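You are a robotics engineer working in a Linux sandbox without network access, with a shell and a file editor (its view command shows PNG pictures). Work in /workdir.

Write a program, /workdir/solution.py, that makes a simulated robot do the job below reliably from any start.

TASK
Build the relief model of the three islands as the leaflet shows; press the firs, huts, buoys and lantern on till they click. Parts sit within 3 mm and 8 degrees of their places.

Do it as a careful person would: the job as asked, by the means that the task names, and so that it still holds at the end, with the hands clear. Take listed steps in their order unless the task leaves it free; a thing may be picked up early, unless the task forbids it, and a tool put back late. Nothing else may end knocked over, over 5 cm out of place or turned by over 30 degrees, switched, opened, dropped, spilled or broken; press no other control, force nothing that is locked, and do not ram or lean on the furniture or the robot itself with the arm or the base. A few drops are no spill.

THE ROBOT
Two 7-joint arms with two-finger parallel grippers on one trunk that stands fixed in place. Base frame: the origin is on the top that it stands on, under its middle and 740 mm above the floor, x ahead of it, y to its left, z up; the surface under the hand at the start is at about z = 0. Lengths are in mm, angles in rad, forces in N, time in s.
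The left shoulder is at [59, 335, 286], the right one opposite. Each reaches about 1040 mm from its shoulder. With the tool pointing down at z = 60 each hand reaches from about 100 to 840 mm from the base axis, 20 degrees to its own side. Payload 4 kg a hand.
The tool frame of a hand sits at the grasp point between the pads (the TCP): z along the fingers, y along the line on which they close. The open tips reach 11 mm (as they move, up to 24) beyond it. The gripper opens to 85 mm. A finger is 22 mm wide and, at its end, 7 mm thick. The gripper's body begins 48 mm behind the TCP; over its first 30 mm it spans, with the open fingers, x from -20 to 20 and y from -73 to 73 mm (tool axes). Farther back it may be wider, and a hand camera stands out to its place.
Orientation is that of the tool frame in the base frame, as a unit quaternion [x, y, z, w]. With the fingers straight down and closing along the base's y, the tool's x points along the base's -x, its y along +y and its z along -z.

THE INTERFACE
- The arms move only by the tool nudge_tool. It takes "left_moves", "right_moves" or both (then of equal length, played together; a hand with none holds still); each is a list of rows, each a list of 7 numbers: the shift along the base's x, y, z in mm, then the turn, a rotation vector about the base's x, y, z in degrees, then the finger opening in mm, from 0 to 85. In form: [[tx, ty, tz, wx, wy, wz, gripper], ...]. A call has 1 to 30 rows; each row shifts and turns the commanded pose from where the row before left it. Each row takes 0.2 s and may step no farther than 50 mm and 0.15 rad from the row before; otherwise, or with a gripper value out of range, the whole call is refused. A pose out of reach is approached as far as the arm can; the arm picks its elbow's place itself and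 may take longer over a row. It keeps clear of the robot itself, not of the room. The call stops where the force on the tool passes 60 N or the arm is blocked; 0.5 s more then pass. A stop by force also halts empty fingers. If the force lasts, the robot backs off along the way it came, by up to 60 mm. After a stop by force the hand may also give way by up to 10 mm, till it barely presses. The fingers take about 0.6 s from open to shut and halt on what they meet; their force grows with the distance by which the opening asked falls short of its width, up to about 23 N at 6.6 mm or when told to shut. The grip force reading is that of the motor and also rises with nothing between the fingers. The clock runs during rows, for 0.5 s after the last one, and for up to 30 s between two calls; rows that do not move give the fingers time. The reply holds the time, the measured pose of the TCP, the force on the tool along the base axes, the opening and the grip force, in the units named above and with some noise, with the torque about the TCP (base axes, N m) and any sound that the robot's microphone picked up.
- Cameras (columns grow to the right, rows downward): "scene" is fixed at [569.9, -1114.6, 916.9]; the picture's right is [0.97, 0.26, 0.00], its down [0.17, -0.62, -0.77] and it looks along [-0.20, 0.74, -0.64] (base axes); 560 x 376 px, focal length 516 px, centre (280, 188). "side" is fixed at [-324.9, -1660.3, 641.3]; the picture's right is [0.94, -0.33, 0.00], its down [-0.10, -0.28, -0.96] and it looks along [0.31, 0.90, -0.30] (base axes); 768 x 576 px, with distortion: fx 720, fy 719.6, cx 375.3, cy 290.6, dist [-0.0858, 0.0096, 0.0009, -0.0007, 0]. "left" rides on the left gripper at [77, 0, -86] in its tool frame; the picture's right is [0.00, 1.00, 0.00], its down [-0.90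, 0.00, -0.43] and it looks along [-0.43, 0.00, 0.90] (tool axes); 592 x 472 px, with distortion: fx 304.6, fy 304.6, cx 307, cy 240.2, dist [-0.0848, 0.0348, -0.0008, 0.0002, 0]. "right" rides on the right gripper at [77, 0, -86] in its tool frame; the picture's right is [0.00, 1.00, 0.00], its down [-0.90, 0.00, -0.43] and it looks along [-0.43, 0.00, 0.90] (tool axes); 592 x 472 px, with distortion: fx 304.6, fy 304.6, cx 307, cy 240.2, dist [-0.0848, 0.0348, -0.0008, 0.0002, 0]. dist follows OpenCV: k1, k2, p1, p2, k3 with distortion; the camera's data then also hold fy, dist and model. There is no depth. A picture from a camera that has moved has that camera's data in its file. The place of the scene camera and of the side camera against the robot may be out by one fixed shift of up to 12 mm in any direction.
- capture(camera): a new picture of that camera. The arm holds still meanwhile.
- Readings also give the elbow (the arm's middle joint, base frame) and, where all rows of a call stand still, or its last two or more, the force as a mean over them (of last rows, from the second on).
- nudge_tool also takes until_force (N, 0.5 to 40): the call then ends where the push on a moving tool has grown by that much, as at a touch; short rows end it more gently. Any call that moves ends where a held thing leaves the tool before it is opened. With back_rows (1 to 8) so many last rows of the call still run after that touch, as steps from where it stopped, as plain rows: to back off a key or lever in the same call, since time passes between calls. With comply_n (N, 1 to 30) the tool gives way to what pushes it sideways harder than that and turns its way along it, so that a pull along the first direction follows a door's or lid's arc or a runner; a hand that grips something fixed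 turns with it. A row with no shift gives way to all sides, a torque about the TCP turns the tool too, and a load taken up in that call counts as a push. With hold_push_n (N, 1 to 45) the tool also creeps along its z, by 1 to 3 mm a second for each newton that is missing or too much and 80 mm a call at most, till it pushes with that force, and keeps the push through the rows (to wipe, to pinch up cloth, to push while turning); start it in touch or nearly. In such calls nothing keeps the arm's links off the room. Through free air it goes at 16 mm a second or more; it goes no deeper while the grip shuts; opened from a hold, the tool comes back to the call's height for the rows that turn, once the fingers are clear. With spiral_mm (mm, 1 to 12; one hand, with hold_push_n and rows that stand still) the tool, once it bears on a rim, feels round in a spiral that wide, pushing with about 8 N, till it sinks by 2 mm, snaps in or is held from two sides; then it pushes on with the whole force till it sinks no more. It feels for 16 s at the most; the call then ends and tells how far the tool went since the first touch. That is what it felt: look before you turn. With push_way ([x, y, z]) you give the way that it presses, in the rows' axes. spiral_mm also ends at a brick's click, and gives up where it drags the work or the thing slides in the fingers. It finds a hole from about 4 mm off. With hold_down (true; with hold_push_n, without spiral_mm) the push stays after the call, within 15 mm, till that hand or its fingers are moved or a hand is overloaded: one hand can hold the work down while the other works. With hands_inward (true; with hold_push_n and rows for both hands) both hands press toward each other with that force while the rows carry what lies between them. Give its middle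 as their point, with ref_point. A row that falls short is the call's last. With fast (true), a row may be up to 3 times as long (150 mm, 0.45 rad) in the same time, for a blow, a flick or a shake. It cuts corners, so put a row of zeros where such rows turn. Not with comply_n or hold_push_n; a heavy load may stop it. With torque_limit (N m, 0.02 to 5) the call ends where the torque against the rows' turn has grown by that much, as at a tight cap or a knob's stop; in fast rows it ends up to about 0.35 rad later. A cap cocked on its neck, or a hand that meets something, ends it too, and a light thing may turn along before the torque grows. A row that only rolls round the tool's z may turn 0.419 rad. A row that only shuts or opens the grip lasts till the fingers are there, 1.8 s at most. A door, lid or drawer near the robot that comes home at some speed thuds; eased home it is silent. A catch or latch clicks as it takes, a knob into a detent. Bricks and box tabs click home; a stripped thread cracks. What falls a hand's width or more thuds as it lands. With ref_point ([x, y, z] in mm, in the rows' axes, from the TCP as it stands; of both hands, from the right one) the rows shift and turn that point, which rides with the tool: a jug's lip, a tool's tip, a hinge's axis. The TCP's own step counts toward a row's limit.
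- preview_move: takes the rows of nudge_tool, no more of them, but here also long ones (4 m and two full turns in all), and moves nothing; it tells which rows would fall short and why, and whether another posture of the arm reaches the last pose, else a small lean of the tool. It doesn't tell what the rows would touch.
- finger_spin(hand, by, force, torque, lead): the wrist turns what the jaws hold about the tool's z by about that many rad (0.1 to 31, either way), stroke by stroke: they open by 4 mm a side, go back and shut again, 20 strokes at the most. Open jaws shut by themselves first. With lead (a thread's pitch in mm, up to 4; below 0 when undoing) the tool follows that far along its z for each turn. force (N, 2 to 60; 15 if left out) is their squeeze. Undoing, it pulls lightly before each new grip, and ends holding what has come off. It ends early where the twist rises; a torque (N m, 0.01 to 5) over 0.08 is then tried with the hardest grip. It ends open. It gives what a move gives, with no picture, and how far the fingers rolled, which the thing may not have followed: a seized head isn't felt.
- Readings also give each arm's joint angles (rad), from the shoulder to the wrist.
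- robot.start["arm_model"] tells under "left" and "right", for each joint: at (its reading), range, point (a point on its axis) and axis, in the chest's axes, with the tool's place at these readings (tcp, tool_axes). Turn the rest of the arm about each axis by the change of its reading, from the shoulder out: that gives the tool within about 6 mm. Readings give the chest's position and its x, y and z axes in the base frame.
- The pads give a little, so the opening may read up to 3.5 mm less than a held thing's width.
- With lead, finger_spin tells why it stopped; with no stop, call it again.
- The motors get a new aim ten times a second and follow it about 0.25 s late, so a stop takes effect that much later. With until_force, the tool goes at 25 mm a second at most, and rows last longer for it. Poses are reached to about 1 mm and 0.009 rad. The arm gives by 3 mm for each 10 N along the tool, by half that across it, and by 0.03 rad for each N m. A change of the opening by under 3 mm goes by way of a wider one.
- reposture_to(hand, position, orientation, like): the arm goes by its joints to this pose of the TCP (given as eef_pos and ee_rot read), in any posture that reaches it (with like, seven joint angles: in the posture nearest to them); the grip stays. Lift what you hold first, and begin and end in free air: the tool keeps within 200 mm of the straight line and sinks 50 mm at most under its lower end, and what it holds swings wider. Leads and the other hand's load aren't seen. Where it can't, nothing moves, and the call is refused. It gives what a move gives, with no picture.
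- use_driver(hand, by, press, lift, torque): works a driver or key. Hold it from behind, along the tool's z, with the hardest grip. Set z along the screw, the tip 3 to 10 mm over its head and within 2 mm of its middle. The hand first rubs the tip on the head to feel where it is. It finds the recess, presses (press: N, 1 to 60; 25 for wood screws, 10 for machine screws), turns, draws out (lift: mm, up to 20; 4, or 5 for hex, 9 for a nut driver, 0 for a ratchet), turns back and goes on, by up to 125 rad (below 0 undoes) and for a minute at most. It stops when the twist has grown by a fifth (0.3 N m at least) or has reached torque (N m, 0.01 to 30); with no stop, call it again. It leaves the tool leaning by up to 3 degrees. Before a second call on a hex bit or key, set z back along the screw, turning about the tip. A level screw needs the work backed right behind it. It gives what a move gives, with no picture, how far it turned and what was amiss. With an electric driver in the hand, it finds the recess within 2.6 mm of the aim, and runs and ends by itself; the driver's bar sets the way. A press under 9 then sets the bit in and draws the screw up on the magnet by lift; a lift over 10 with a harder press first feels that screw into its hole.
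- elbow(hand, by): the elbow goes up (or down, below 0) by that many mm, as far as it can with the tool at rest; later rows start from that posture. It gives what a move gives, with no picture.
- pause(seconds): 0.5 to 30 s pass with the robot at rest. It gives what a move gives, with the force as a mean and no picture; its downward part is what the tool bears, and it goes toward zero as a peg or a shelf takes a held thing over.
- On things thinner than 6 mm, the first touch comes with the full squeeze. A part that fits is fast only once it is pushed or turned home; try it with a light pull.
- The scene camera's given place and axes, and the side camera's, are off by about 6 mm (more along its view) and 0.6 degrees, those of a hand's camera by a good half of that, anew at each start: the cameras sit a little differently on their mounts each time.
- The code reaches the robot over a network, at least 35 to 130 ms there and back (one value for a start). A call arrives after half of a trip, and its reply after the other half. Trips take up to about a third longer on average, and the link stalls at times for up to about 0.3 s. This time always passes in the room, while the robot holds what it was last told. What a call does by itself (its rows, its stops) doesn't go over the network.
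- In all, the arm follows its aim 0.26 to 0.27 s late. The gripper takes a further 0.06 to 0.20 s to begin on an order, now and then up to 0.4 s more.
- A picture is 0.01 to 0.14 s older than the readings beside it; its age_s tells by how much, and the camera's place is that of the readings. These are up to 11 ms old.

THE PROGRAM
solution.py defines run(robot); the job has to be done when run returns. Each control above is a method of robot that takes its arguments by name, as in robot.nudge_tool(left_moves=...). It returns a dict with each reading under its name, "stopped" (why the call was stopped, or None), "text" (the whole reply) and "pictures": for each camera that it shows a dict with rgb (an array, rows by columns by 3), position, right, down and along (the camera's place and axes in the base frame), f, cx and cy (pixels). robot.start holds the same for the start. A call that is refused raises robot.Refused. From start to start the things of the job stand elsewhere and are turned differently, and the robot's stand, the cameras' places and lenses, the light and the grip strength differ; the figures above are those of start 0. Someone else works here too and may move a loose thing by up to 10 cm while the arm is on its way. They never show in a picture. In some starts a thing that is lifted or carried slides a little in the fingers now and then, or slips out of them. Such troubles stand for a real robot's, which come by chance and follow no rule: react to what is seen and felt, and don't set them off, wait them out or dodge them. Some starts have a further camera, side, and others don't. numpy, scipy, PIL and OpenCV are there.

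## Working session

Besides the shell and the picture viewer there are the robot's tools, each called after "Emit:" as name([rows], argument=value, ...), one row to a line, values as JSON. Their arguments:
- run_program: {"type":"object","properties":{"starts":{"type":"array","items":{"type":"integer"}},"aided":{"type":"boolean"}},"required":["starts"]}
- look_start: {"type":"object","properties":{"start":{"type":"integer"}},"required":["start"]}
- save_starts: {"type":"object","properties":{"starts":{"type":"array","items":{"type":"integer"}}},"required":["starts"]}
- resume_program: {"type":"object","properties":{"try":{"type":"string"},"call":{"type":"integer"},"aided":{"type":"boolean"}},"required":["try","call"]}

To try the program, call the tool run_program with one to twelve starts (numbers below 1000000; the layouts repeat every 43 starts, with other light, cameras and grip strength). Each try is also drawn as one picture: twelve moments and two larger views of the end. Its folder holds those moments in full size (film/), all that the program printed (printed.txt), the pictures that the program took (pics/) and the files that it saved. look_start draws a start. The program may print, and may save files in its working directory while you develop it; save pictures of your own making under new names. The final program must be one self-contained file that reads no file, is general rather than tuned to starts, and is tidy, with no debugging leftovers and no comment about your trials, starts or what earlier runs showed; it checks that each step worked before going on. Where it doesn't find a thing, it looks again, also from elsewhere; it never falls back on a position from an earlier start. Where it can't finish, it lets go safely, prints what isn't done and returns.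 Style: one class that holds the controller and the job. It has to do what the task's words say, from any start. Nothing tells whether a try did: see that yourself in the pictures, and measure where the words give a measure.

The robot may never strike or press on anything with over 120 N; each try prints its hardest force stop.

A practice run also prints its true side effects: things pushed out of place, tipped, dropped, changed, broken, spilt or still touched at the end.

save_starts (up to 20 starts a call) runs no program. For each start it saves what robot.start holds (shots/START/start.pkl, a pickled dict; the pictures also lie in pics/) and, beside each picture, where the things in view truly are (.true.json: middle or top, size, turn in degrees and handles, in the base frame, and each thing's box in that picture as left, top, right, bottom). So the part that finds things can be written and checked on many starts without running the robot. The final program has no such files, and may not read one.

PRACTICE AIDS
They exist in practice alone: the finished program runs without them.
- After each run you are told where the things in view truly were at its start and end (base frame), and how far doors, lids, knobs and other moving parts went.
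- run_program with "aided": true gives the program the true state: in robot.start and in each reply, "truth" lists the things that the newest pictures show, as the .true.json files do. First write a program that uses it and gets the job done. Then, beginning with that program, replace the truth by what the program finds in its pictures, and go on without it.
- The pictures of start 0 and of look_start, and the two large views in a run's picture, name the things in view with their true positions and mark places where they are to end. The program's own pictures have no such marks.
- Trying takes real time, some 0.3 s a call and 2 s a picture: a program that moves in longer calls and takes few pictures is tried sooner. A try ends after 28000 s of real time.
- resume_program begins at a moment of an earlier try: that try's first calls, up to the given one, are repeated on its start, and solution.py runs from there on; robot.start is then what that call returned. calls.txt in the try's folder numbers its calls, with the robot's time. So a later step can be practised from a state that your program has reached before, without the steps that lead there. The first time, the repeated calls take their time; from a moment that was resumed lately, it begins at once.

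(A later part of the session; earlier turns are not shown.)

```bash
cd /workdir; sed -n 1,500p src/g_builder.py
```

```text
# ---------------------------------------------------------------- the robot and its job

LINK_RADIUS = 50.0
ARM_BERTH = 78.0
HOVER = 75.0
CLEARING = 22.0
AWKWARD = 7.0
ATTEMPTS = 14


class ReliefBuilder:
    """Controls the robot and builds the model.

    A setback raises RuntimeError and is followed by another attempt at the step.
    """

    def __init__(self, robot):
        self.robot = robot
        self.setbacks = (RuntimeError, robot.Refused)
        self.reading = robot.start
        self.sounds = ''
        self.arms = [self.set_up_arm(hand) for hand in ('right', 'left')]
        self.working = self.arms[0]
        self.shapes = {kind: make_part(kind) for kind in dict.fromkeys(step[0] for step in STEPS)}
        self.grasps = {kind: make_grasps(shape) for kind, shape in self.shapes.items()}
        self.board_shape, self.peg_shape = make_board()
        self.board = None
        self.steps = [make_step(*step) for step in STEPS]
        self.parts = []
        self.last_seen = {}
        self.bare = np.zeros(TABLE.shape[:2], bool)
        self.unknown = None

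    def set_up_arm(self, hand):
        arm = make_arm(self.reading['arm_model'][hand], np.array(self.reading['chest position']))
        arm.hand = hand
        arm.aim, arm.opening, arm.load = self.tool(arm), WIDE_OPEN, None
        arm.mount, arm.calibrated, arm.parked = CAMERA_IN_TOOL, False, False
        arm.gains, arm.biases = [], []
        arm.errand, arm.shunned, arm.reluctance = None, [], 2.0
        return arm

    # ------------------------------------------------------------ readings and plain moves

    def tool(self, arm):
        turn = Rotation.from_quat(self.reading[arm.hand + '_ee_rot']).as_matrix()
        return frame(self.reading[arm.hand + '_eef_pos'], turn=turn)

    def joints(self, arm):
        return np.array(self.reading[arm.hand + '_joint angles'])

    def width(self, arm):
        return float(np.clip(self.reading[arm.hand + '_width'], 0, WIDE_OPEN))

    def take_reply(self, arm, reply, aim):
        """Notes a move's reply and tells whether the move ran to its end."""
        self.reading = reply
        self.sounds += ''.join(line for line in reply['text'].splitlines() if 'heard' in line)
        arm.aim = self.tool(arm) if reply['stopped'] else aim
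        if arm.load and self.width(arm) < 0.4 * arm.load.width:
            load, arm.load, arm.errand = arm.load, None, None
            self.last_seen[load.kind] = arm.aim[:3, 3]
            raise RuntimeError(f'the {load.kind} left the fingers')
        return not reply['stopped']

    def follow(self, arm, poses, **options):
        """Takes the tool through the poses, one in each row; tells whether it got to the last."""
        for first in range(0, len(poses), 30):
            way = [arm.aim, *poses[first:first + 30]]
            rows = [np.r_[(b - a)[:3, 3], np.degrees(spin_vector(b[:3, :3] @ a[:3, :3].T)),
                          arm.opening].tolist() for a, b in zip(way, way[1:])]
            reply = self.robot.nudge_tool(**{arm.hand + '_moves': rows}, **options)
            if not self.take_reply(arm, reply, way[-1]):
                return False
        return True

    def glide(self, arm, goal, step=30.0, **options):
        return self.follow(arm, between(arm.aim, goal, step), **options)

    def advance(self, arm, shift, force):
        """Shifts the tool, slowly at first and at last, till it meets that force."""
        length = np.linalg.norm(shift)
        slow = min(8 / length, 0.4)
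        shares = np.r_[np.linspace(0, slow, 5)[1:-1],
                       np.linspace(slow, 1 - slow, int((1 - 2 * slow) * length / 4) + 2),
                       np.linspace(1 - slow, 1, 5)[1:]]
        return self.follow(arm, [shifted(arm.aim, share * shift) for share in shares],
                           until_force=force)

    def push_down(self, arm, force, **options):
        self.follow(arm, [arm.aim] * 4, hold_push_n=force, push_way=[0, 0, -1], **options)
        arm.aim = self.tool(arm)

    def grip(self, arm, opening):
        opening = float(np.clip(opening, 0, WIDE_OPEN))
        if abs(opening - arm.opening) > 1:
            arm.opening = opening
            self.follow(arm, [arm.aim] * 2)

    def jump(self, arm, goal, joints):
        """Moves the arm by its joints."""
        reply = self.robot.reposture_to(
            hand=arm.hand, position=goal[:3, 3].tolist(), like=joints.tolist(),
            orientation=Rotation.from_matrix(goal[:3, :3]).as_quat().tolist())
        if not self.take_reply(arm, reply, goal):
            raise RuntimeError(f'the {arm.hand} arm was stopped on its way')

    def move_to(self, arm, goal):
        """Takes the tool exactly to a goal nearby; the arm keeps its posture."""
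        try:
            self.jump(arm, goal, self.joints(arm))
        except self.robot.Refused:
            if not self.glide(arm, goal):
                raise

    # ------------------------------------------------------------ keeping clear of things

    def built(self, board):
        return [(self.shapes[step.kind], board @ step.seat) for step in self.steps if step.done]

    def known_things(self, without=None):
        """The shape and pose of the board and of each part that has been seen."""
        loose = [(part.shape, part.pose) for part in self.parts if part is not without]
        if self.board is None:
            return loose
        return [(self.board_shape, self.board), (self.peg_shape, self.board),
                *self.built(self.board), *loose]

    def room_for(self, arm, without=None, planned=False):
        """Points on all that the arm has to keep clear of, the other arm and the x of the wall.

        In a planned room the other arm is taken to be parked.
        """
        if self.unknown is None:
            self.unknown = unknown_things(self.bare)
        other, = (each for each in self.arms if each is not arm)
        joints = self.parking_posture(other) if planned else self.joints(other)
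        hand = apply(tool_at(other, joints), [(0, 0, -20), (0, 0, -70), (50, 0, -110)])
        points = np.vstack([apply(pose, shape.skin) for shape, pose in self.known_things(without)]
                           + [self.unknown, TRUNK, column(arm.base, LINK_RADIUS, 330)])
        return Record(points=points, high=cKDTree(points[points[:, 2] > 35]),
                      other=cKDTree(np.vstack([arm_balls(other, joints)[0], hand])),
                      wall=TABLE[0, self.bare.sum(0) > 20, 0].max(initial=640))

    def link_gaps(self, arm, joints, room):
        balls = arm_balls(arm, joints)[:, 11:-2]
        gaps = np.min([room.high.query(balls, distance_upper_bound=150)[0], balls[..., 2],
                       room.other.query(balls)[0] - ARM_BERTH, room.wall - balls[..., 0]], axis=0)
        return gaps.min(1) - LINK_RADIUS

    def hand_gap(self, tool, hulls, room, standing=False):
        """The gap between the hulls of a hand and the room.

        For a hand that is standing on something, whatever is lower than its tips doesn't count.
        """
        lowest = lowest_point(hulls, tool)
        near = np.abs(room.points - tool[:3, 3] + 110 * tool[:3, 2]).max(1) < 240
        points = room.points[near & (room.points[:, 2] > lowest - (1 if standing else 40))]
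        camera = apply(tool, CAMERA_IN_TOOL[:3, 3])
        return min(np.inf if standing and lowest > 1 else lowest, room.wall - 30 - camera[0],
                   *(gap_to(hull, tool, points) for hull in hulls),
                   gap_to(hulls[0], tool, room.other.data, ARM_BERTH + 40) - ARM_BERTH)

    def hulls(self, arm):
        """The hulls of the hand as it is now, and of its load."""
        return [gripper_hull(round(self.width(arm)))] + ([arm.load.hull] if arm.load else [])

    def way_margin(self, arm, postures, room):
        """How safe the way through the postures is: infinite if it is roomy, below 0 if blocked.

        Near its ends a way needs little more room than there is at these ends.
        """
        path = np.vstack([np.linspace(a, b, int(np.abs(b - a).max() / 0.06) + 2)
                          for a, b in zip(postures, postures[1:])])
        tools, gaps = forward(arm, path)[0], self.link_gaps(arm, path, room)
        if gaps.min() < min(0, gaps[0] - 5, gaps[-1] - 5):
            return gaps.min()
        gaps = np.minimum(gaps, [self.hand_gap(tool, self.hulls(arm), room) for tool in tools])
        gone = np.cumsum([0, *np.linalg.norm(np.diff(tools[:, :3, 3], axis=0), axis=1)])
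        wanted = np.minimum(gaps[0] + 0.2 * gone, gaps[-1] + 0.2 * (gone[-1] - gone))
        wanted = np.minimum(0.8 * wanted - 3, 25)
        return np.inf if (gaps >= wanted).all() else (gaps - np.minimum(wanted, 0.4 * wanted)).min()

    def travel(self, arm, goal, joints):
        """Takes the arm to the goal by the most direct way that is clear."""
        room, best, way = self.room_for(arm), 0, None
        for number, option in enumerate(ways_between(arm, self.joints(arm), joints)):
            margin = self.way_margin(arm, option, room)
            if margin > best:
                best, way = margin, option
            if best == np.inf or number > 8 and best > 3:
                break
        if way is None:
            raise RuntimeError(f'the {arm.hand} arm has no clear way')
        stops = np.vstack([np.linspace(a, b, int(abs(b[0] - a[0]) / 1.2) + 2)[1:]
                           for a, b in zip(way, way[1:])])
        arm.parked = False
        for posture in stops[:-1]:
            self.jump(arm, tool_at(arm, posture), posture)
        self.jump(arm, goal, joints)

    def clear_height(self, arm, tool, room):
        """The least height of the tool at which the hand and its load pass over things."""
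        hulls = self.hulls(arm)
        tool = shifted(tool, (16 - lowest_point(hulls, tool)) * UP)
        while tool[2, 3] < 260:
            gap = self.hand_gap(tool, hulls, room)
            if gap > 11:
                return tool[2, 3]
            tool = shifted(tool, max(12 - gap, 5) * UP)
        return np.inf

    def low_way(self, arm, goal, joints):
        """Tool poses that take the load toward the goal, low over the table; or None."""
        room, start = self.room_for(arm), self.joints(arm)
        span = (goal - arm.aim)[:3, 3]
        best, way = np.inf, None
        for bulge in (0, 60, -60, 120, -120, 200, -200):
            count = max((np.linalg.norm(span) + 2 * abs(bulge)) / 20,
                        np.abs(joints - start).max() / 0.08)
            shares = np.linspace(0, 1, int(count) + 2)[:, None]
            postures = start + shares * (joints - start)
            tools = forward(arm, postures)[0]
            tools[:, :3, 3] += ((1 - shares) * (arm.aim - tools[0])[:3, 3]
                                + bulge * np.sin(np.pi * shares) * unit(np.cross(span, UP)))
            heights = np.array([self.clear_height(arm, tool, room) for tool in tools])
            heights[[0, -1]] = np.maximum(heights[[0, -1]], (arm.aim[2, 3], goal[2, 3]))
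            tools[:, 2, 3] = heights = ndimage.maximum_filter1d(heights, 5)
            if heights.sum() < best:
                postures, solved = solve_joints(arm, tools, postures)
                if solved.all() and self.link_gaps(arm, postures, room).min() > 5:
                    best, way = heights.sum(), tools
        return way

    def carry(self, arm, station):
        """Takes the load to above the station; low where that can be done, as it might fall."""
        way = self.low_way(arm, station.above, station.joints)
        if way is None:
            self.glide(arm, shifted(arm.aim, max(100 - arm.aim[2, 3], 0) * UP))
            self.travel(arm, station.above, station.joints)
            return
        way = [arm.aim, way[0], *way, way[-1], station.above]
        if not self.follow(arm, [pose for a, b in zip(way, way[1:]) for pose in between(a, b)]):
            raise RuntimeError(f'the {arm.hand} arm was stopped on its way')

    def parking_posture(self, arm):
        """The arm swung out to its own side, high over the table."""
        posture = CARRY_POSTURE.copy()
        posture[0] = np.sign(arm.base[1] * arm.axes[0, 2]) * np.pi / 2
        posture[6] = np.clip(self.joints(arm)[6], -2.5, 2.5)
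        return posture

    def park(self, arm):
        if not arm.parked:
            posture = self.parking_posture(arm)
            self.travel(arm, tool_at(arm, posture), posture)
            arm.parked = True

    def work_with(self, arm):
        for other in self.arms:
            if other is not arm:
                self.park(other)
        self.working = arm

    # ------------------------------------------------------------ looking

    def look(self, arm, picture=None):
        """A view from the hand's camera."""
        picture = picture or self.robot.capture(camera=arm.hand)['pictures'][arm.hand]
        gain = table_gain(picture['rgb'])
        arm.gains += [] if gain is None else [gain]
        usual = np.median(arm.gains or [np.ones(3)], axis=0)
        exposure = 1 if gain is None else np.clip((gain / usual).mean(), 0.87, 1.15)
        view = make_view(picture, usual * exposure)
        tool = view.pose @ inverse(CAMERA_IN_TOOL)
        arm.biases.append(tool[:3, 3] - self.tool(arm)[:3, 3])
        view.tool = shifted(tool, -np.median(arm.biases, axis=0))
        view.pose = view.tool @ arm.mount
        hide_fingers(view, view.tool, self.width(arm))
        return view

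    def look_at(self, target, reach, arms=None, heading=None, slant=0.2):
        """Brings a camera over the target and returns its view; None if no arm gets there."""
        options, rooms = [], {}
        for arm in arms or self.arms:
            rooms[arm.hand] = self.room_for(arm, planned=True)
            costs, poses = zip(*look_poses(arm.base, target, reach, slant))
            for cost, pose, posture, solved in zip(costs, poses, *solve_joints(arm, poses)):
                cost += 0.3 * abs(posture[6] - self.joints(arm)[6]) + 3 * (arm is not self.working)
                if heading is not None:
                    cost += abs((heading_of(pose) - heading + 180) % 360 - 180) / 15
                options += [(cost, arm, pose, posture)] if solved else []
        for _, arm, pose, posture in sorted(options, key=lambda option: option[0]):
            if (self.hand_gap(pose, [gripper_hull(WIDE_OPEN)], rooms[arm.hand]) > 30
                    and self.link_gaps(arm, posture, rooms[arm.hand])[0] > 20):
                try:
                    self.work_with(arm)
                    self.grip(arm, WIDE_OPEN)
                    self.travel(arm, pose, posture)
                except self.setbacks:
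                    continue
                return self.look(arm)
        return None

    def match_board(self, view, pose, spread, reaches):
        view = covered(view, [(self.peg_shape, pose), *self.built(pose)])
        return fit([view], self.board_shape, pose, spread, reaches)

    def track_board(self, view):
        """Updates the board's pose from a view of a calibrated camera; tells whether it could."""
        flat = (4, 4, 0.01, 0.01, 0.01, 2)
        match = self.match_board(view, self.board, flat, (8, 4, 2.5, 2))
        if match.score < 0.7:
            match = best_of([match] + [self.match_board(view, pose, flat, (20, 14, 8, 4, 2.5, 2))
                                       for pose in (self.board, find_board(view, self.board_shape)[1])])
        self.debug('board', match.score, match.share, (match.pose - self.board)[:2, 3], heading_of(match.pose) - heading_of(self.board))
        if match.score >= 0.5:
            self.board = match.pose
        return match.score >= 0.5

    def locate_board(self):
        """Finds the board roughly, in the first pictures or else by looking along the table."""
        pictures = self.robot.start['pictures']
        views = [self.look(arm, pictures[arm.hand]) for arm in self.arms]
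        for name in sorted(pictures.keys() - {arm.hand for arm in self.arms}):
            gain = table_gain(pictures[name]['rgb'])
            views += [] if gain is None else [make_view(pictures[name], gain)]
        for y in (-150, 150, -450, 450, -750, -300, 0, -600, 300, 0):
            score, pose = max((find_board(view, self.board_shape) for view in views if view),
                              key=lambda found: found[0])
            if score > 0.38:
                self.board = pose
                return
            views.append(self.look_at(np.array([300.0, y, 0]), 400))
        raise RuntimeError('the board was not found')

    def find_board_again(self):
        for heading in (0, 120, 240):
            view = self.look_at(self.board[:3, 3], 380, self.calibrated_arms(), heading)
            if view and self.track_board(view):
                return

    def calibrated_arms(self):
        return [arm for arm in self.arms if arm.calibrated]

    def calibrate(self, arm):
        """Finds how the hand's camera sits, from views of the board from several sides."""
        loose = (5, 5, 4, 0.6, 0.6, 2)
        sightings = []
        first = heading_of(self.tool(arm))
        for turn, reach in ((0, 370), (90, 290), (180, 330), (270, 270), (45, 300), (225, 350),
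                            (135, 380), (315, 340)):
            view = self.look_at(self.board[:3, 3], reach, [arm], first + turn)
            if view is None:
                continue
            match = self.match_board(view, self.board, loose, (10, 6, 4, 2.5, 2))
            if match.score < 0.5:
                match = self.match_board(view, find_board(view, self.board_shape)[1], loose,
                                         (16, 10, 6, 4, 2.5, 2))
            if match.score < 0.5:
                continue
            self.board = frame(match.pose[:3, 3] * (1, 1, 0), heading_of(match.pose))
            sightings = sightings[-3:] + [(view, match.edges)]
            if len(sightings) == 4:
                views, edges = zip(*sightings)
                board, mount, error = solve_mount(edges, self.board, arm.mount)
                if error < 0.5:
                    self.board, arm.mount, arm.calibrated = board, mount, True
                    for view in views:
                        view.pose = view.tool @ mount
                        self.take_stock(view)
                    return
        arm.reluctance += 6
        raise RuntimeError(f'the {arm.hand} camera could not be calibrated')

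    # ------------------------------------------------------------ the loose parts

    def is_on_board(self, point):
        return (np.abs(apply(inverse(self.board), point)[:2]) < np.array(BOARD_SIZE) / 2).all()

    def note_part(self, match, quality, astray=False):
        """Lists a part, unless a better sighting claims its place.

        A part is astray if it doesn't stand upright on the table.
        """
        found = Record(kind=match.shape.kind, shape=match.shape, pose=match.pose, astray=astray,
                       middle=apply(match.pose, match.shape.middle), quality=quality)
        rivals = [part for part in self.parts if overlap(part, found)
                  and (part.shape.key == found.shape.key or not (part.astray or astray))]
        if all(quality > part.quality for part in rivals):
            self.drop_parts(rivals)
            self.parts.append(found)

    def drop_parts(self, parts):
        self.last_seen.update((part.kind, part.middle) for part in parts)
        self.parts = [part for part in self.parts if not any(part is other for other in parts)]

    def take_stock(self, view, least=0.5):
        """Updates the list of upright parts and the map of the bare table from a view."""
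        self.drop_parts([part for part in self.parts if is_gone(view, part.shape, part.pose)])
        matches = [fit_resting(view, part.shape, part.pose) for part in self.parts
                   if not part.astray and in_sight(view, part.shape, part.pose)]
        explained = covered(view, [(self.board_shape, self.board)] + [
            (match.shape, match.pose) for match in matches if match.score > 0.75]).hidden
        wanted = dict.fromkeys(step.kind for step in self.steps if not step.done)
        matches += detect(view, [self.shapes[kind] for kind in wanted], explained)
        for match in matches:
            quality = (match.score * min(match.share / 0.7, 1)
                       - np.linalg.norm(match.middle - view.pose[:3, 3]) / 2500)
            if (match.score > least and quality > 0.4 and not self.is_on_board(match.middle)
                    and np.hypot(*match.middle[:2]) > POST_FOOT and table_around(view, match) > 0.4):
                self.note_part(match, quality)
        self.bare |= bare_table(view, covered(view, self.known_things()).hidden > view.hidden)
        self.unknown = None

    def survey(self):
        """Looks over the table around the board."""
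        for y, x in ((-320, 140), (-320, 460), (0, 460), (320, 460), (320, 140), (0, 100)):
            view = self.look_at(np.array([x, self.board[1, 3] + y, 0]), 390)
            if view:
                self.take_stock(view)

    def parts_for(self, step):
        """The surest parts of the step's kind, as many as are needed, and how many are missing."""
        needed = sum(other.kind == step.kind and not other.done for other in self.steps)
        parts = sorted((part for part in self.parts if part.kind == step.kind),
                       key=lambda part: -part.quality)[:needed]
        return parts, needed - len(parts)

    def examine(self, step, spot):
        """Looks at a spot from three sides, and lists the step's part if it lies there anyhow."""
        shape, views = self.shapes[step.kind], []
        first = heading_of(self.tool(self.working))
        for turn, reach in product((0, 120, 240), (190 + shape.size / 3, 280, 340)):
            if len(views) <= turn // 120:
                view = self.look_at(spot, reach, self.calibrated_arms(), first + turn, slant=0.45)
                views += [view] if view else []
        if len(views) < 2:
            return
        match = locate(views, shape, self.known_things(), spot)
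        self.debug('examine', spot, match.score, match.share, match.middle, tilt_of(match.pose))
        if match.score > 0.4:
            astray = tilt_of(match.pose) > 8 or match.middle[2] > shape.middle[2] + 3
            if not astray:
                match.pose = (frame(match.middle * (1, 1, 0), heading_of(match.pose))
                              @ frame(-shape.middle * (1, 1, 0)))
            self.note_part(match, 1.0, astray)

    def search(self, step):
        """Looks for a missing part from ever more places, first where it was last seen."""
        around = self.last_seen.get(step.kind, self.board[:3, 3]) * (1, 1, 0)
        spots = lattice((60, 300, 540), self.board[1, 3] + np.arange(-600, 601, 240), 0)
        spots = sorted(spots.reshape(-1, 3), key=lambda spot: np.linalg.norm(spot - around))
        open_table = ndimage.uniform_filter(self.bare.astype(float), 15)
        examined, missing = [], self.parts_for(step)[1]
        for number, spot in enumerate([around] * 3 + spots):
            view = self.look_at(spot, 320, heading=heading_of(self.tool(self.working)) + 120 * (0 < number < 3))
            if view is None:
                continue
            if self.working.calibrated and self.is_on_board(spot):
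                self.track_board(view)
            self.take_stock(view, least=0.75)
            for stray, share in sorted(strays(view, self.shapes[step.kind], self.known_things()), key=lambda
                                       found: np.linalg.norm(found[0] - around) - 400 * min(found[1], 0.5)):
                if (self.parts_for(step)[1] >= missing and (step.misses or share > 0.2)
                        and at_cell(open_table, stray) > (0.3 if step.misses else 0.6)
                        and all(np.linalg.norm(stray - other) > 35 for other in examined)):
                    examined.append(stray)
                    self.examine(step, stray)
            if self.parts_for(step)[1] < missing:
                return

    # ------------------------------------------------------------ planning

    def reachable(self, arm, tools, rise, room, slack):
        """The numbers of the tool poses that the arm reaches, with its postures higher by rise."""
        numbers = [number for number, tool in enumerate(tools) if may_reach(arm, tool, 2 * slack)]
        if not numbers:
            return []
        joints, solved = solve_joints(arm, [shifted(tools[number], height * UP)
                                            for height in (0, rise) for number in numbers])
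        solved &= self.link_gaps(arm, joints, room) > 5 + slack
        solved &= np.abs(joints[:, 6]) < arm.limits[6, 1] - 0.05 * slack
        return [(numbers[k], joints[len(numbers) + k])
                for k in np.flatnonzero(solved.reshape(2, -1).all(0))]

    def station(self, arm, poses, grasp, room, rise, roll, costs=None, slack=3.0):
        """Of the poses of a part, the one where the arm best holds it with the grasp, or None.

        The arm also has to reach the pose that is higher by rise. It should roll its wrist little
        from the angle roll, and avoid the poses at which it has had setbacks.
        """
        tools = [pose @ grasp.pose for pose in poses]
        options = []
        for number, joints in self.reachable(arm, tools, rise, room, slack):
            tool = tools[number]
            cost = 0.25 * abs(joints[6] - roll) + (costs[number] if costs else 0)
            for other in arm.shunned:
```

```bash
cd /workdir; sed -n 500,990p src/g_builder.py
```

```text
            for other in arm.shunned:
                if distance(tool, other) < 40:
                    cost += (2 + 2 * (abs(tool[:3, 1] @ other[:3, 1]) > 0.8)
                             + 2 * (angle_between(tool, other) < 12))
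            options.append(Record(pose=poses[number], tool=tool, above=shifted(tool, rise * UP),
                                  joints=joints, cost=cost))
        best = None
        for option in sorted(options, key=lambda option: option.cost):
            if best and option.cost >= best.cost:
                break
            for spare, cramped in ((16, 0), (9, 1.5)):
                opening = min(grasp.width + spare, WIDE_OPEN)
                hulls = [gripper_hull(round(width)) for width in (opening, grasp.width)]
                gap = self.hand_gap(option.tool, hulls, room, standing=True)
                cost = option.cost + cramped + max(slack + 6 - gap, 0) / 2
                if gap > slack and (best is None or cost < best.cost):
                    best = Record(**{**vars(option), 'cost': cost, 'opening': opening})
        return best

    def seat_station(self, arm, step, grasp, room, roll, slack=3.0):
        """The station that seats the step's part, with the camera over the board if it can be."""
        seat = self.board @ step.seat
        seats = turned_copies(seat) if self.shapes[step.kind].turned else [seat]
        costs = [distance(pose @ grasp.pose @ CAMERA_IN_TOOL, shifted(self.board, 150 * UP)) / 100
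                 for pose in seats]
        return self.station(arm, seats, grasp, room, step.entry + CLEARING, roll, costs, slack)

    def seaters(self, step):
        """The arms and grasps that can seat the step's part, and their stations, the best first."""
        for grasp, arm in product(self.grasps[step.kind], self.arms):
            room = self.room_for(arm, planned=True)
            station = self.seat_station(arm, step, grasp, room, self.joints(arm)[6])
            if station:
                yield arm, grasp, station

    def free_places(self, step, near):
        """Upright poses on the bare table, with costs; low where a hand can take the part home."""
        shape = self.shapes[step.kind]
        free = self.bare.astype(np.uint8)
        for thing, pose in self.known_things():
            corners = (apply(pose, thing.vertices) - TABLE[0, 0])[:, :2] / CELL
            cv2.fillConvexPoly(free, cv2.convexHull(corners.round().astype(np.int32)), 0)
        room = ndimage.distance_transform_edt(free)[::3, ::3].ravel() * CELL
        spots = TABLE[::3, ::3].reshape(-1, 3)
        crowding = np.maximum(shape.size / 2 + 50 - room, 0)
        spot_costs = crowding / 12 + np.linalg.norm(spots - near, axis=1) / 200
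        spot_costs[(crowding > 42) | (spots[:, 0] < 60)] = np.inf
        poses, costs = [], []
        while len(poses) < 400 and spot_costs.min() < np.inf:
            best = spots[spot_costs.argmin()]
            poses += [frame(best, yaw) @ frame(-shape.middle * (1, 1, 0))
                      for yaw in range(0, 360, 30)]
            costs += [spot_costs.min()] * 12
            spot_costs[np.linalg.norm(spots - best, axis=1) < 65] = np.inf
        handy = np.zeros(len(poses), bool)
        for arm, grasp, _ in islice(self.seaters(step), 6):
            room, tools = self.room_for(arm, planned=True), [pose @ grasp.pose for pose in poses]
            for number, _ in self.reachable(arm, tools, HOVER, room, slack=8):
                hulls = [gripper_hull(round(grasp.width + 9))]
                handy[number] |= self.hand_gap(tools[number], hulls, room, standing=True) > 8
        if shape.turned:
            handy = handy.reshape(-1, 12).any(1).repeat(12)
        costs = np.array(costs) + 8 * ~handy
        return [Record(pose=poses[k], cost=costs[k]) for k in np.argsort(costs, kind='stable')[:180]]

    def free_station(self, arm, shape, grasp, places, room, roll):
        """The best station at which to let the part go on one of the free places, or None."""
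        best = None
        for cost, release in sorted(releases(shape, grasp), key=lambda option: option[0]):
            if best and cost + places[0].cost >= best.cost:
                break
            station = self.station(arm, [place.pose @ release for place in places], grasp, room,
                                   CLEARING, roll, [cost + place.cost for place in places], slack=6)
            if station and (best is None or station.cost < best.cost):
                best = station
        return best

    def plan(self, part, grasps, find_station):
        """The best way for one hand to take the part to a station, or None."""
        upright = part.shape.turned and not part.astray
        sources = turned_copies(part.pose) if upright else [part.pose]
        best = None
        for arm in sorted(self.arms, key=lambda arm: arm is not self.working):
            room, trials = self.room_for(arm, part, planned=True), 0
            change = 1.2 * (arm is not self.working) if arm.calibrated else arm.reluctance
            for grasp in grasps:
                if best and change + grasp.outlook >= best.cost:
                    break
                take = self.station(arm, sources, grasp, room, HOVER, self.joints(arm)[6])
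                put = take and find_station(arm, grasp, room, take.joints[6])
                cost = change + grasp.cost + take.cost + put.cost if put else np.inf
                if put and (best is None or cost < best.cost):
                    best = Record(arm=arm, part=part, grasp=grasp, take=take, put=put, cost=cost)
                trials += bool(put)
                if trials == 8:
                    break
        return best

    def plan_relay(self, step, part):
        """The best way to bring the part to a free place of the table, or None."""
        def release(arm, grasp, *terms):
            return self.free_station(arm, part.shape, grasp, places, *terms)

        places = self.free_places(step, part.middle)
        plan = not part.astray and self.plan(part, self.grasps[step.kind], release)
        if plan and plan.take.cost < AWKWARD:
            return plan
        return cheapest(plan, self.plan(part, loose_grasps(part.shape, part.pose), release))

    def choose(self, step):
        """Plans how to take the next part for the step: one that is astray, else the nearest.

        If no hand can well bring a part straight to its seat, the plan takes it to a free place.
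        """
        def seat(arm, *terms):
            return self.seat_station(arm, step, *terms)

        parts = sorted(self.parts_for(step)[0], key=lambda part: (
            not part.astray, distance(part.pose, self.working.aim)))
        for part in parts:
            direct = not part.astray and self.plan(part, self.grasps[step.kind], seat)
            plan = direct
            if not direct or direct.take.cost >= AWKWARD:
                plan = cheapest(direct, self.plan_relay(step, part))
            if plan:
                return Record(**vars(plan), direct=plan is direct)
        self.drop_parts(parts[:1])
        raise RuntimeError(f'no hand can take the {step.kind}')

    # ------------------------------------------------------------ handling parts

    def confirm(self, part, view):
        """The part as a close view shows it; it may have been moved since it was last seen."""
        match = fit_resting(view, part.shape, part.pose)
        self.debug('confirm', match.score, match.share, match.middle - part.middle, part.quality)
        stayed = part.quality > 0.5 and distance(match.pose, part.pose) < 4
        self.drop_parts([part])
        if match.score > (0.3 if part.astray else 0.42 if stayed else 0.6):
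            self.note_part(match, max(part.quality, 0.95), part.astray)
        self.take_stock(view, least=0.7)
        for found in self.parts:
            if found.kind == part.kind and distance(found.pose, part.pose) < 20:
                return found
        self.working.errand = None
        raise RuntimeError(f'the {part.kind} is not where it was seen')

    def approach(self, step):
        """Brings an open hand over a part for the step; returns the plan, checked from there."""
        for _ in range(4):
            plan = self.choose(step)
            arm, part, pose = plan.arm, plan.part, plan.take.pose
            arm.errand = plan.take.tool
            if not arm.calibrated:
                self.calibrate(arm)
                continue
            self.work_with(arm)
            self.grip(arm, plan.take.opening)
            self.travel(arm, plan.take.above, plan.take.joints)
            plan.part = found = self.confirm(part, self.look(arm))
            upright = found.shape.turned and not found.astray
            pose = frame(found.pose[:3, 3], heading_of(pose)) if upright else found.pose
            plan.take = self.station(arm, [pose], plan.grasp, self.room_for(arm, found), HOVER,
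                                     self.joints(arm)[6], slack=1.5)
            if plan.take and found.astray == part.astray and self.is_near(arm, plan.take.above):
                return plan
        raise RuntimeError(f'the hand did not get over the {step.kind}')

    def is_near(self, arm, pose):
        return distance(pose, arm.aim) < 15 and angle_between(pose, arm.aim) < 20

    def pick(self, plan):
        """Takes the part up, and notes how it sits in the fingers."""
        arm, part, take = plan.arm, plan.part, plan.take
        self.grip(arm, take.opening)
        across = take.tool[:3, 1]
        way = unit(UP - across[2] * across)
        way *= np.ptp(apply(part.pose, part.shape.vertices) @ way).clip(0, 45) + 4
        self.move_to(arm, shifted(take.tool, way))
        if not any(self.advance(arm, (take.tool - arm.aim)[:3, 3], 4)
                   or arm.aim[2, 3] < take.tool[2, 3] + 2.5 for _ in range(2)):
            self.glide(arm, shifted(arm.aim, way), step=8)
            self.drop_parts([part])
            raise RuntimeError(f'the fingers met something beside the {part.kind}')
        self.grip(arm, 0)
        self.drop_parts([part])
        tool, width = self.tool(arm), self.width(arm)
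        self.debug('pick', (tool - take.tool)[:3, 3], width - plan.grasp.width)
        if not -5 - 0.15 * width * part.astray < width - plan.grasp.width < 4:
            raise RuntimeError(f'the fingers did not close on the {part.kind}')
        off_centre = (inverse(tool) @ take.tool)[1, 3] * tool[:3, 1]
        arm.load = make_load(part.shape, inverse(tool) @ shifted(take.pose, -off_centre), width)
        self.lift(arm)

    def pegs_at(self, arm):
        """Points on the pegs that the load is close to, and may hang on."""
        pegs = apply(self.board, self.peg_shape.skin)
        load = apply(arm.aim @ arm.load.pose, arm.load.shape.skin)
        return pegs[cKDTree(load[:, :2]).query(pegs[:, :2])[0] < 12]

    def lift(self, arm):
        """Lifts the load gently off the ground and off any peg, to which it gives way."""
        pegs = self.pegs_at(arm)
        foot = lowest_point([arm.load.hull], arm.aim)
        top = arm.aim[2, 3] + max(pegs[:, 2].max(initial=0) + 6 - foot, 12)
        for _ in range(10):
            if (self.advance(arm, (top - arm.aim[2, 3]) * UP, 4 if len(pegs) else 10)
                    or arm.aim[2, 3] > top - 2):
                return
            if not len(pegs):
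                break
            middle = apply(arm.aim @ arm.load.pose, arm.load.shape.middle)
            self.give_way(arm, pegs[np.linalg.norm(pegs - middle, axis=1).argmin()], UP, (1, 1, 1))
        kind = arm.load.kind
        self.let_go(arm, self.width(arm) + 9, 25 * UP)
        raise RuntimeError(f'the {kind} is caught on something')

    def check_grip(self, arm, view):
        """Finds how the held part sits in the fingers now; it may have slid or tipped in them."""
        shape, pose = arm.load.shape, view.tool @ arm.load.pose
        play = (1, 0.5, 0.25, 1, 0.01, 0.01) if shape.turned else (1, 0.5, 0.08, 0.01, 0.01, 3)
        match = fit([view], shape, pose, play, (8, 5, 3, 2), frame(yaw=heading_of(view.tool))[:3, :3])
        pads = view.tool @ frame((0, 0, finger_tip(arm.load.width) - 4))
        starts = [match.pose]
        if match.score < 0.7:
            starts += [pads @ twist((x, 0, z, 0, pitch, 0)) @ inverse(pads) @ pose
                       for x in (0, -6, 6) for z in (0, 4) for pitch in (0, -12, 12)]
        slid = best_of(fit([view], shape, start, (2, 0.5, 3, 1, 8, 3), (12, 8, 5, 3, 2),
                           view.tool[:3, :3]) for start in starts)
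        # A part slides down but never up; if it seems to, its distance has been misjudged.
        risen = (slid.pose @ inverse(pose) @ pads - pads)[2, 3]
        ray = unit(slid.middle - view.pose[:3, 3])
        slid.pose = shifted(slid.pose, ray * np.clip(risen / max(-ray[2], 0.3), 0, 3))
        self.debug('grip', match.score, (match.pose - pose)[:3, 3] @ view.tool[:3, :3], slid.score, (slid.pose - pose)[:3, 3] @ view.tool[:3, :3], angle_between(slid.pose, match.pose), self.width(arm) - arm.load.width)
        if slid.score > match.score + 0.12:
            match = slid
            self.debug('SLID')
        if match.score < 0.4:
            arm.errand = None
            raise RuntimeError(f'the {shape.kind} sits badly in the fingers')
        arm.load = make_load(shape, inverse(view.tool) @ match.pose, self.width(arm))

    def held(self, arm):
        """The grasp that the hand has on its load."""
        return Record(pose=inverse(arm.load.pose), width=arm.load.width)

    def line_up(self, arm, step):
        """Brings the held part over its pegs; returns the station that seats it."""
        for looks in range(5):
            station = self.seat_station(arm, step, self.held(arm), self.room_for(arm),
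                                        self.joints(arm)[6], slack=0)
            if station is None:
                raise RuntimeError(f'the {step.kind} cannot be put on with this grip')
            arm.errand = station.tool
            if looks and self.is_near(arm, station.above):
                return station
            self.carry(arm, station)
            view = self.look(arm)
            self.check_grip(arm, view)
            if not self.track_board(covered(view, [(arm.load.shape, view.tool @ arm.load.pose)])):
                self.put_down(arm, step)
                self.find_board_again()
                raise RuntimeError('the board is not where it was')
        raise RuntimeError(f'the {step.kind} could not be lined up')

    def give_way(self, arm, pivot, way, axes):
        """Bears lightly along the way, then shifts and turns the load as the pegs push it.

        It turns about the pivot, and only about those of the base's axes that are marked.
        """
        start = arm.aim
        self.follow(arm, [shifted(start, 2 * way)] * 4)
        force = np.array(self.reading[arm.hand + '_mean force'])
        couple = self.reading[arm.hand + '_moment'] - np.cross(pivot - start[:3, 3], force) / 1000
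        turn = np.clip(20 * np.sign(couple) * np.maximum(np.abs(couple) - 0.03, 0), -1.2, 1.2)
        yielding = twist((*np.clip(0.22 * force[:2], -1, 1), 0, *(turn * axes)))
        self.debug('feel', force, couple * 100, axes, self.tool(arm)[:3, 3] - start[:3, 3])
        self.follow(arm, [frame(pivot) @ yielding @ frame(-pivot) @ start] * 2)

    def insert(self, arm, step, seated):
        """Slides the held part down its pegs; returns how far the tool stays above seated."""
        def left():
            return self.tool(arm)[2, 3] - seated[2, 3]

        self.move_to(arm, shifted(seated, (step.entry + 8) * UP))
        self.sounds = ''
        self.advance(arm, -12.5 * UP, 3)
        for number, force in enumerate((4, 4, 5, 5, 5, 6, 6, 6, 7, 8, 9, 10)):
            if left() > step.entry + 2 or number > 1 and left() > step.entry - 1.5:
                break
            depth = np.clip(step.entry - left(), 0, arm.load.shape.high[2])
            pegs = [x for x, top in step.pegs if top > min(left(), step.entry - 1)]
            pivot = apply(arm.aim @ arm.load.pose, (np.mean(pegs), 0, depth / 2))
            self.give_way(arm, pivot, -UP, (depth > 6, depth > 6, len(pegs) > 1))
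            pressing = step.clicks and left() < step.entry - 3
            self.advance(arm, -max(left() + 4, 2) * UP, max(force, 8 * pressing))
            self.debug('low', left(), (self.tool(arm) - seated)[:2, 3], np.array(self.reading[arm.hand + '_ft_force']), self.sounds)
            if left() < 1.5 or 'snap' in self.sounds or number > 1 and left() < 3.5:
                break
        if step.clicks and 'snap' not in self.sounds and left() < 3.5:
            self.push_down(arm, 12)
            self.debug('push', self.tool(arm)[:3, 3] - seated[:3, 3], self.sounds)
        return left()

    def let_go(self, arm, opening, way):
        """Opens the fingers and draws the hand back by way, then up."""
        self.last_seen[arm.load.kind], arm.load = arm.aim[:3, 3], None
        self.grip(arm, opening)
        clear = shifted(arm.aim, way)
        self.follow(arm, between(arm.aim, clear, 4) + between(clear, shifted(clear, 50 * UP), 15))

    def height_seen(self, view, step):
        """How far above its seat the view shows the step's part; None if it isn't on its pegs."""
        shape = self.shapes[step.kind]
        self.track_board(covered(view, [(shape, self.board @ step.seat)]))
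        seat = self.board @ step.seat
        spread = (0.3, 0.3, 4, 0.5, 0.5 if shape.turned else 2, 0.5)
        match = best_of(fit([view], shape, shifted(seat, rise * UP), spread, axes=seat[:3, :3])
                        for rise in np.arange(0, step.entry + 1, 6))
        self.debug('seen', match.score, match.share, (match.pose - seat)[:3, 3])
        height = match.middle[2] - apply(seat, shape.middle)[2]
        return height if match.score > 0.45 and height > -5 else None

    def press_home(self, arm, step, station):
        """Pushes the part down with the finger tips; returns how much too high they felt its top."""
        shape = self.shapes[step.kind]
        self.grip(arm, max(0.45 * (shape.high[1] - shape.low[1]), 8))
        start = shape.high[2] + min(step.entry, 20)
        self.move_to(arm, shifted(station.tool, start * UP))
        self.advance(arm, -start * UP, 6)
        self.push_down(arm, 16)
        felt = lowest_point(self.hulls(arm), arm.aim) - step.seat[2, 3] - shape.high[2]
        self.debug('press', felt, self.sounds)
        self.glide(arm, shifted(station.tool, (step.entry + 65) * UP))
        self.grip(arm, station.opening)
        return felt

    def see_home(self, arm, step, station):
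        """Checks that the part sits on its seat, and has clicked if it should; else presses it.

        One view tells a height only roughly, so a click or the touch of a press counts for more.
        """
        felt = np.inf
        for presses in range(4):
            height = self.height_seen(self.look(arm), step)
            if height is None:
                raise RuntimeError(f'the {step.kind} is not on its pegs')
            clicked = self.sounds.rfind('snap') > self.sounds.rfind('pop')
            sure = clicked if step.clicks else felt < 1.5
            if height < 6 and sure or height < 3 and (presses > 1 or not step.clicks):
                step.done = True
                return
            felt = self.press_home(arm, step, station)
        step.stuck = True
        raise RuntimeError(f'the {step.kind} does not go home')

    def put_on(self, arm, step):
        """Slides the held part onto its pegs and lets go; where it misses, it looks again."""
        for offset in (0, 0, 1.5, -1.5):
            station = self.line_up(arm, step)
            seated = shifted(station.tool, offset * np.cross(station.tool[:3, 1], UP))
            left = self.insert(arm, step, seated)
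            if left < step.entry - 4:
                self.let_go(arm, station.opening, (step.entry + 10 - left) * UP)
                return self.see_home(arm, step, station)
            self.lift(arm)
        raise RuntimeError(f'the {step.kind} did not go on its pegs')

    def put_down(self, arm, step):
        """Sets the held part on a free place of the table."""
        shape = arm.load.shape
        station = self.free_station(arm, shape, self.held(arm), self.free_places(step, arm.aim[:3, 3]),
                                    self.room_for(arm), self.joints(arm)[6])
        if station is None:
            raise RuntimeError(f'there is no room to put the {shape.kind} down')
        self.debug('put down', station.cost, station.pose[:3, 3], tilt_of(station.pose), 180 - tilt_of(station.tool))
        arm.errand = station.tool
        self.carry(arm, station)
        self.advance(arm, -(CLEARING + 3) * UP, 3)
        self.glide(arm, shifted(arm.aim, UP))
        self.let_go(arm, station.opening, -25 * unit(station.tool[:3, 2] - UP))
        if tilt_of(station.pose) < 25:
            place = frame(station.pose[:3, 3] * (1, 1, 0), heading_of(station.pose))
            self.note_part(Record(shape=shape, pose=place), 0.5)

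    def set_down_here(self, arm):
        """Lowers the load onto whatever is under it, and lets go."""
        self.advance(arm, -(lowest_point([arm.load.hull], arm.aim) + 3) * UP, 3)
        self.let_go(arm, self.width(arm) + 9, 25 * UP)

    def free_hand(self, step):
        """Gets the hand empty and clear of things, as it may not be after a setback."""
        arm = self.working
        if arm.load:
            self.lift(arm)
            if not any(self.succeeds(self.put_down, arm, step) or not arm.load for _ in range(3)):
                self.set_down_here(arm)
        if self.hand_gap(arm.aim, self.hulls(arm), self.room_for(arm)) < 35 or not arm.opening:
            self.grip(arm, arm.opening or self.width(arm) + 9)
            self.advance(arm, max(85 - lowest_point(self.hulls(arm), arm.aim), 10) * UP, 10)

    def finish_on_pegs(self, step):
        """Sees the step's part home if it has landed on its pegs; tells whether it has."""
        seat = self.board @ step.seat
        for part in [] if step.stuck else self.parts_for(step)[0]:
            offset = inverse(seat) @ part.pose
            askew = tilt_of(offset) if part.shape.turned else angle_between(seat, part.pose)
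            if np.linalg.norm(offset[:2, 3]) < 4 and offset[2, 3] < step.entry - 1 and askew < 12:
                step.stuck = True
                self.drop_parts([part])
                for arm, _, station in self.seaters(step):
                    if not arm.calibrated:
                        self.calibrate(arm)
                    self.work_with(arm)
                    self.grip(arm, station.opening)
                    self.travel(arm, shifted(station.tool, (step.entry + 65) * UP), station.joints)
                    self.sounds = ''
                    self.see_home(arm, step, station)
                    break
                return True
        return False

    # ------------------------------------------------------------ the job

    def attempt(self, step, in_doubt):
        """Brings a part to its seat, or at least to a better place."""
        self.free_hand(step)
        if in_doubt:
            self.find_board_again()
        if self.parts_for(step)[1]:
            self.search(step)
        if not self.parts_for(step)[0]:
            step.misses += 1
            raise RuntimeError(f'the {step.kind} was not found')
        if not self.finish_on_pegs(step):
            plan = self.approach(step)
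            self.debug('plan', plan.arm.hand, plan.direct, plan.cost, plan.grasp.pose[:3, 3], 180 - tilt_of(plan.take.tool), 180 - tilt_of(plan.grasp.pose), plan.part.middle, plan.part.quality)
            self.pick(plan)
            step.stuck = False
            if plan.direct:
                self.put_on(plan.arm, step)
            else:
                self.put_down(plan.arm, step)

    def succeeds(self, action, *terms):
        """Tells whether the action went without a setback; after one, the arms vary their ways."""
        for arm in self.arms:
            arm.errand = None
        try:
            action(*terms)
        except self.setbacks as setback:
            print(f'Setback: {setback}.', self.reading['clock'], self.robot.n)
            for arm in self.arms:
                arm.shunned += [] if arm.errand is None else [arm.errand]
            return False
        return True

    def get_ready(self):
        """Finds the board, calibrates a camera on it and looks for the parts."""
        self.locate_board()
        arms = sorted(self.arms, key=lambda arm: np.linalg.norm(arm.base - self.board[:3, 3]))
        if not any(self.succeeds(self.calibrate, arm) for arm in arms):
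            raise RuntimeError('the board does not show clearly')
        self.survey()

    def do_step(self, step):
        for arm in self.arms:
            arm.shunned = []
        for number in range(ATTEMPTS):
            if step.done or step.misses > 1:
                break
            self.succeeds(self.attempt, step, number % 5 == 4)
        self.succeeds(self.free_hand, step)

    def debug(self, *items):
        print('   ', *(f'{item:.2f}' if isinstance(item, float) else np.round(item, 1) if isinstance(item, np.ndarray) else item for item in items), file=self.robot.trace)

    def build(self):
        """Takes the steps in order; one that would cover an unfinished step is left out."""
        if any(self.succeeds(self.get_ready) for _ in range(2)):
            for number, step in enumerate(self.steps):
                self.debug('STEP', step.kind, self.reading['clock'], self.robot.n)
                if all(other.done for other in self.steps[:number] if other.site == step.site):
                    self.do_step(step)
        for arm in self.arms:
            self.succeeds(self.park, arm)
        left = [step.kind for step in self.steps if not step.done]
        print(f'Not done: {", ".join(left)}.' if left else 'The model is built.')


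def run(robot):
    ReliefBuilder(robot).build()
```

```bash
cd /workdir; grep -n -B2 -A12 "STEP round meadow" runs/020_start16/trace.txt | cut -c1-200 | head -50; echo; for s in 17 19 24 26 37; do echo == $s; grep -A14 "STEP round meadow" runs/020_start$s/trace.txt | grep -E "plan|pick|Setb" | head -6| cut -c1-200; done; grep Setback runs/020_start16/printed.txt | head -5
```

```text
49-    board 0.94 0.32 [-0.2  0.1] 0.01
50-    seen 0.84 1.00 [ 0.2  0.  -0.1]
51:    STEP round meadow 277.10 110
52-    confirm 0.86 1.00 [ 0.4  1.  -0. ] 0.77
53-    plan left True 6.00 [24.8  1.5 26.5] 22.00 22.00 [160.4  -9.9   5.5] 0.95
54-    pick [-0.5 -0.4  0.6] -1.03
55-Setback: the round meadow left the fingers. 305.5 118
56-    confirm 0.86 1.00 [-0.2  0.4 -0. ] 0.77
57-    plan left True 5.16 [24.8  1.5 26.5] 22.00 22.00 [156.6  -2.5   5.5] 0.95
58-    pick [ 0.6 -0.1  0.8] -1.73
59-Setback: the round meadow left the fingers. 340.0 131
60-    confirm 0.84 1.00 [-0.2  0.6 -0. ] 0.73
61-    plan left True 5.16 [24.8  1.5 26.5] 22.00 22.00 [147.   10.2   5.5] 0.95
62-    pick [-0.3 -0.3  0.9] -1.23
63-Setback: the round meadow left the fingers. 367.9 143

== 17
    plan right True 7.01 [18.8 -0.7 26.3] 22.00 22.00 [ 328.8 -439.6    5.5] 0.95
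    pick [ 0.3 -0.2  0.9] -2.27
Setback: the round meadow left the fingers. 373.1 140
    plan right True 5.99 [24.8  1.5 26.5] 22.00 22.00 [ 311.8 -434.6    5.5] 0.95
    pick [-0.  -0.4  1.4] -1.43
Setback: the round meadow left the fingers. 398.6 152
== 19
    plan right True 6.78 [24.8  1.5 26.5] 22.00 22.00 [ 227.5 -984.7    5.5] 0.95
    pick [ 0.1 -0.7  3.6] -2.83
Setback: the round meadow left the fingers. 415.6 154
    plan right True 6.27 [24.8  1.5 26.5] 22.00 22.00 [  222.5 -1006.6     5.5] 0.95
    pick [ 0.6 -1.2  2.3] -2.03
Setback: the round meadow left the fingers. 440.0 166
== 24
    plan right True 6.16 [24.8  1.5 26.5] 22.00 22.00 [ 292.3 -424.5    5.5] 0.95
    pick [-0.3 -0.2  1.1] -1.53
Setback: the round meadow left the fingers. 335.6 135
    plan right True 7.41 [13.1 -0.5 26.3] 30.00 30.00 [ 280.9 -424.6    5.5] 0.95
    pick [0.1 0.1 0.8] -0.94
== 26
    plan right True 6.37 [24.8  1.5 26.5] 22.00 22.00 [ 339.1 -549.7    5.5] 0.95
    pick [ 0.3 -0.1  0.7] -1.43
Setback: the round meadow left the fingers. 413.3 154
    plan right True 6.11 [24.8  1.5 26.5] 22.00 22.00 [ 370.6 -557.1    5.5] 0.95
    pick [ 0.3 -0.2  1.2] -1.33
Setback: the round meadow left the fingers. 439.5 166
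== 37
    plan right True 6.44 [24.8  1.5 26.5] 22.00 22.00 [ 447.6 -598.     5.5] 0.95
    pick [ 0.6 -0.9  2.9] -2.43
Setback: the round meadow left the fingers. 374.4 136
    plan right True 5.83 [24.8  1.5 26.5] 22.00 22.00 [ 451.  -590.2    5.5] 0.95
    pick [ 0.2 -0.3  2.2] -2.23
Setback: the round meadow left the fingers. 398.7 148
```

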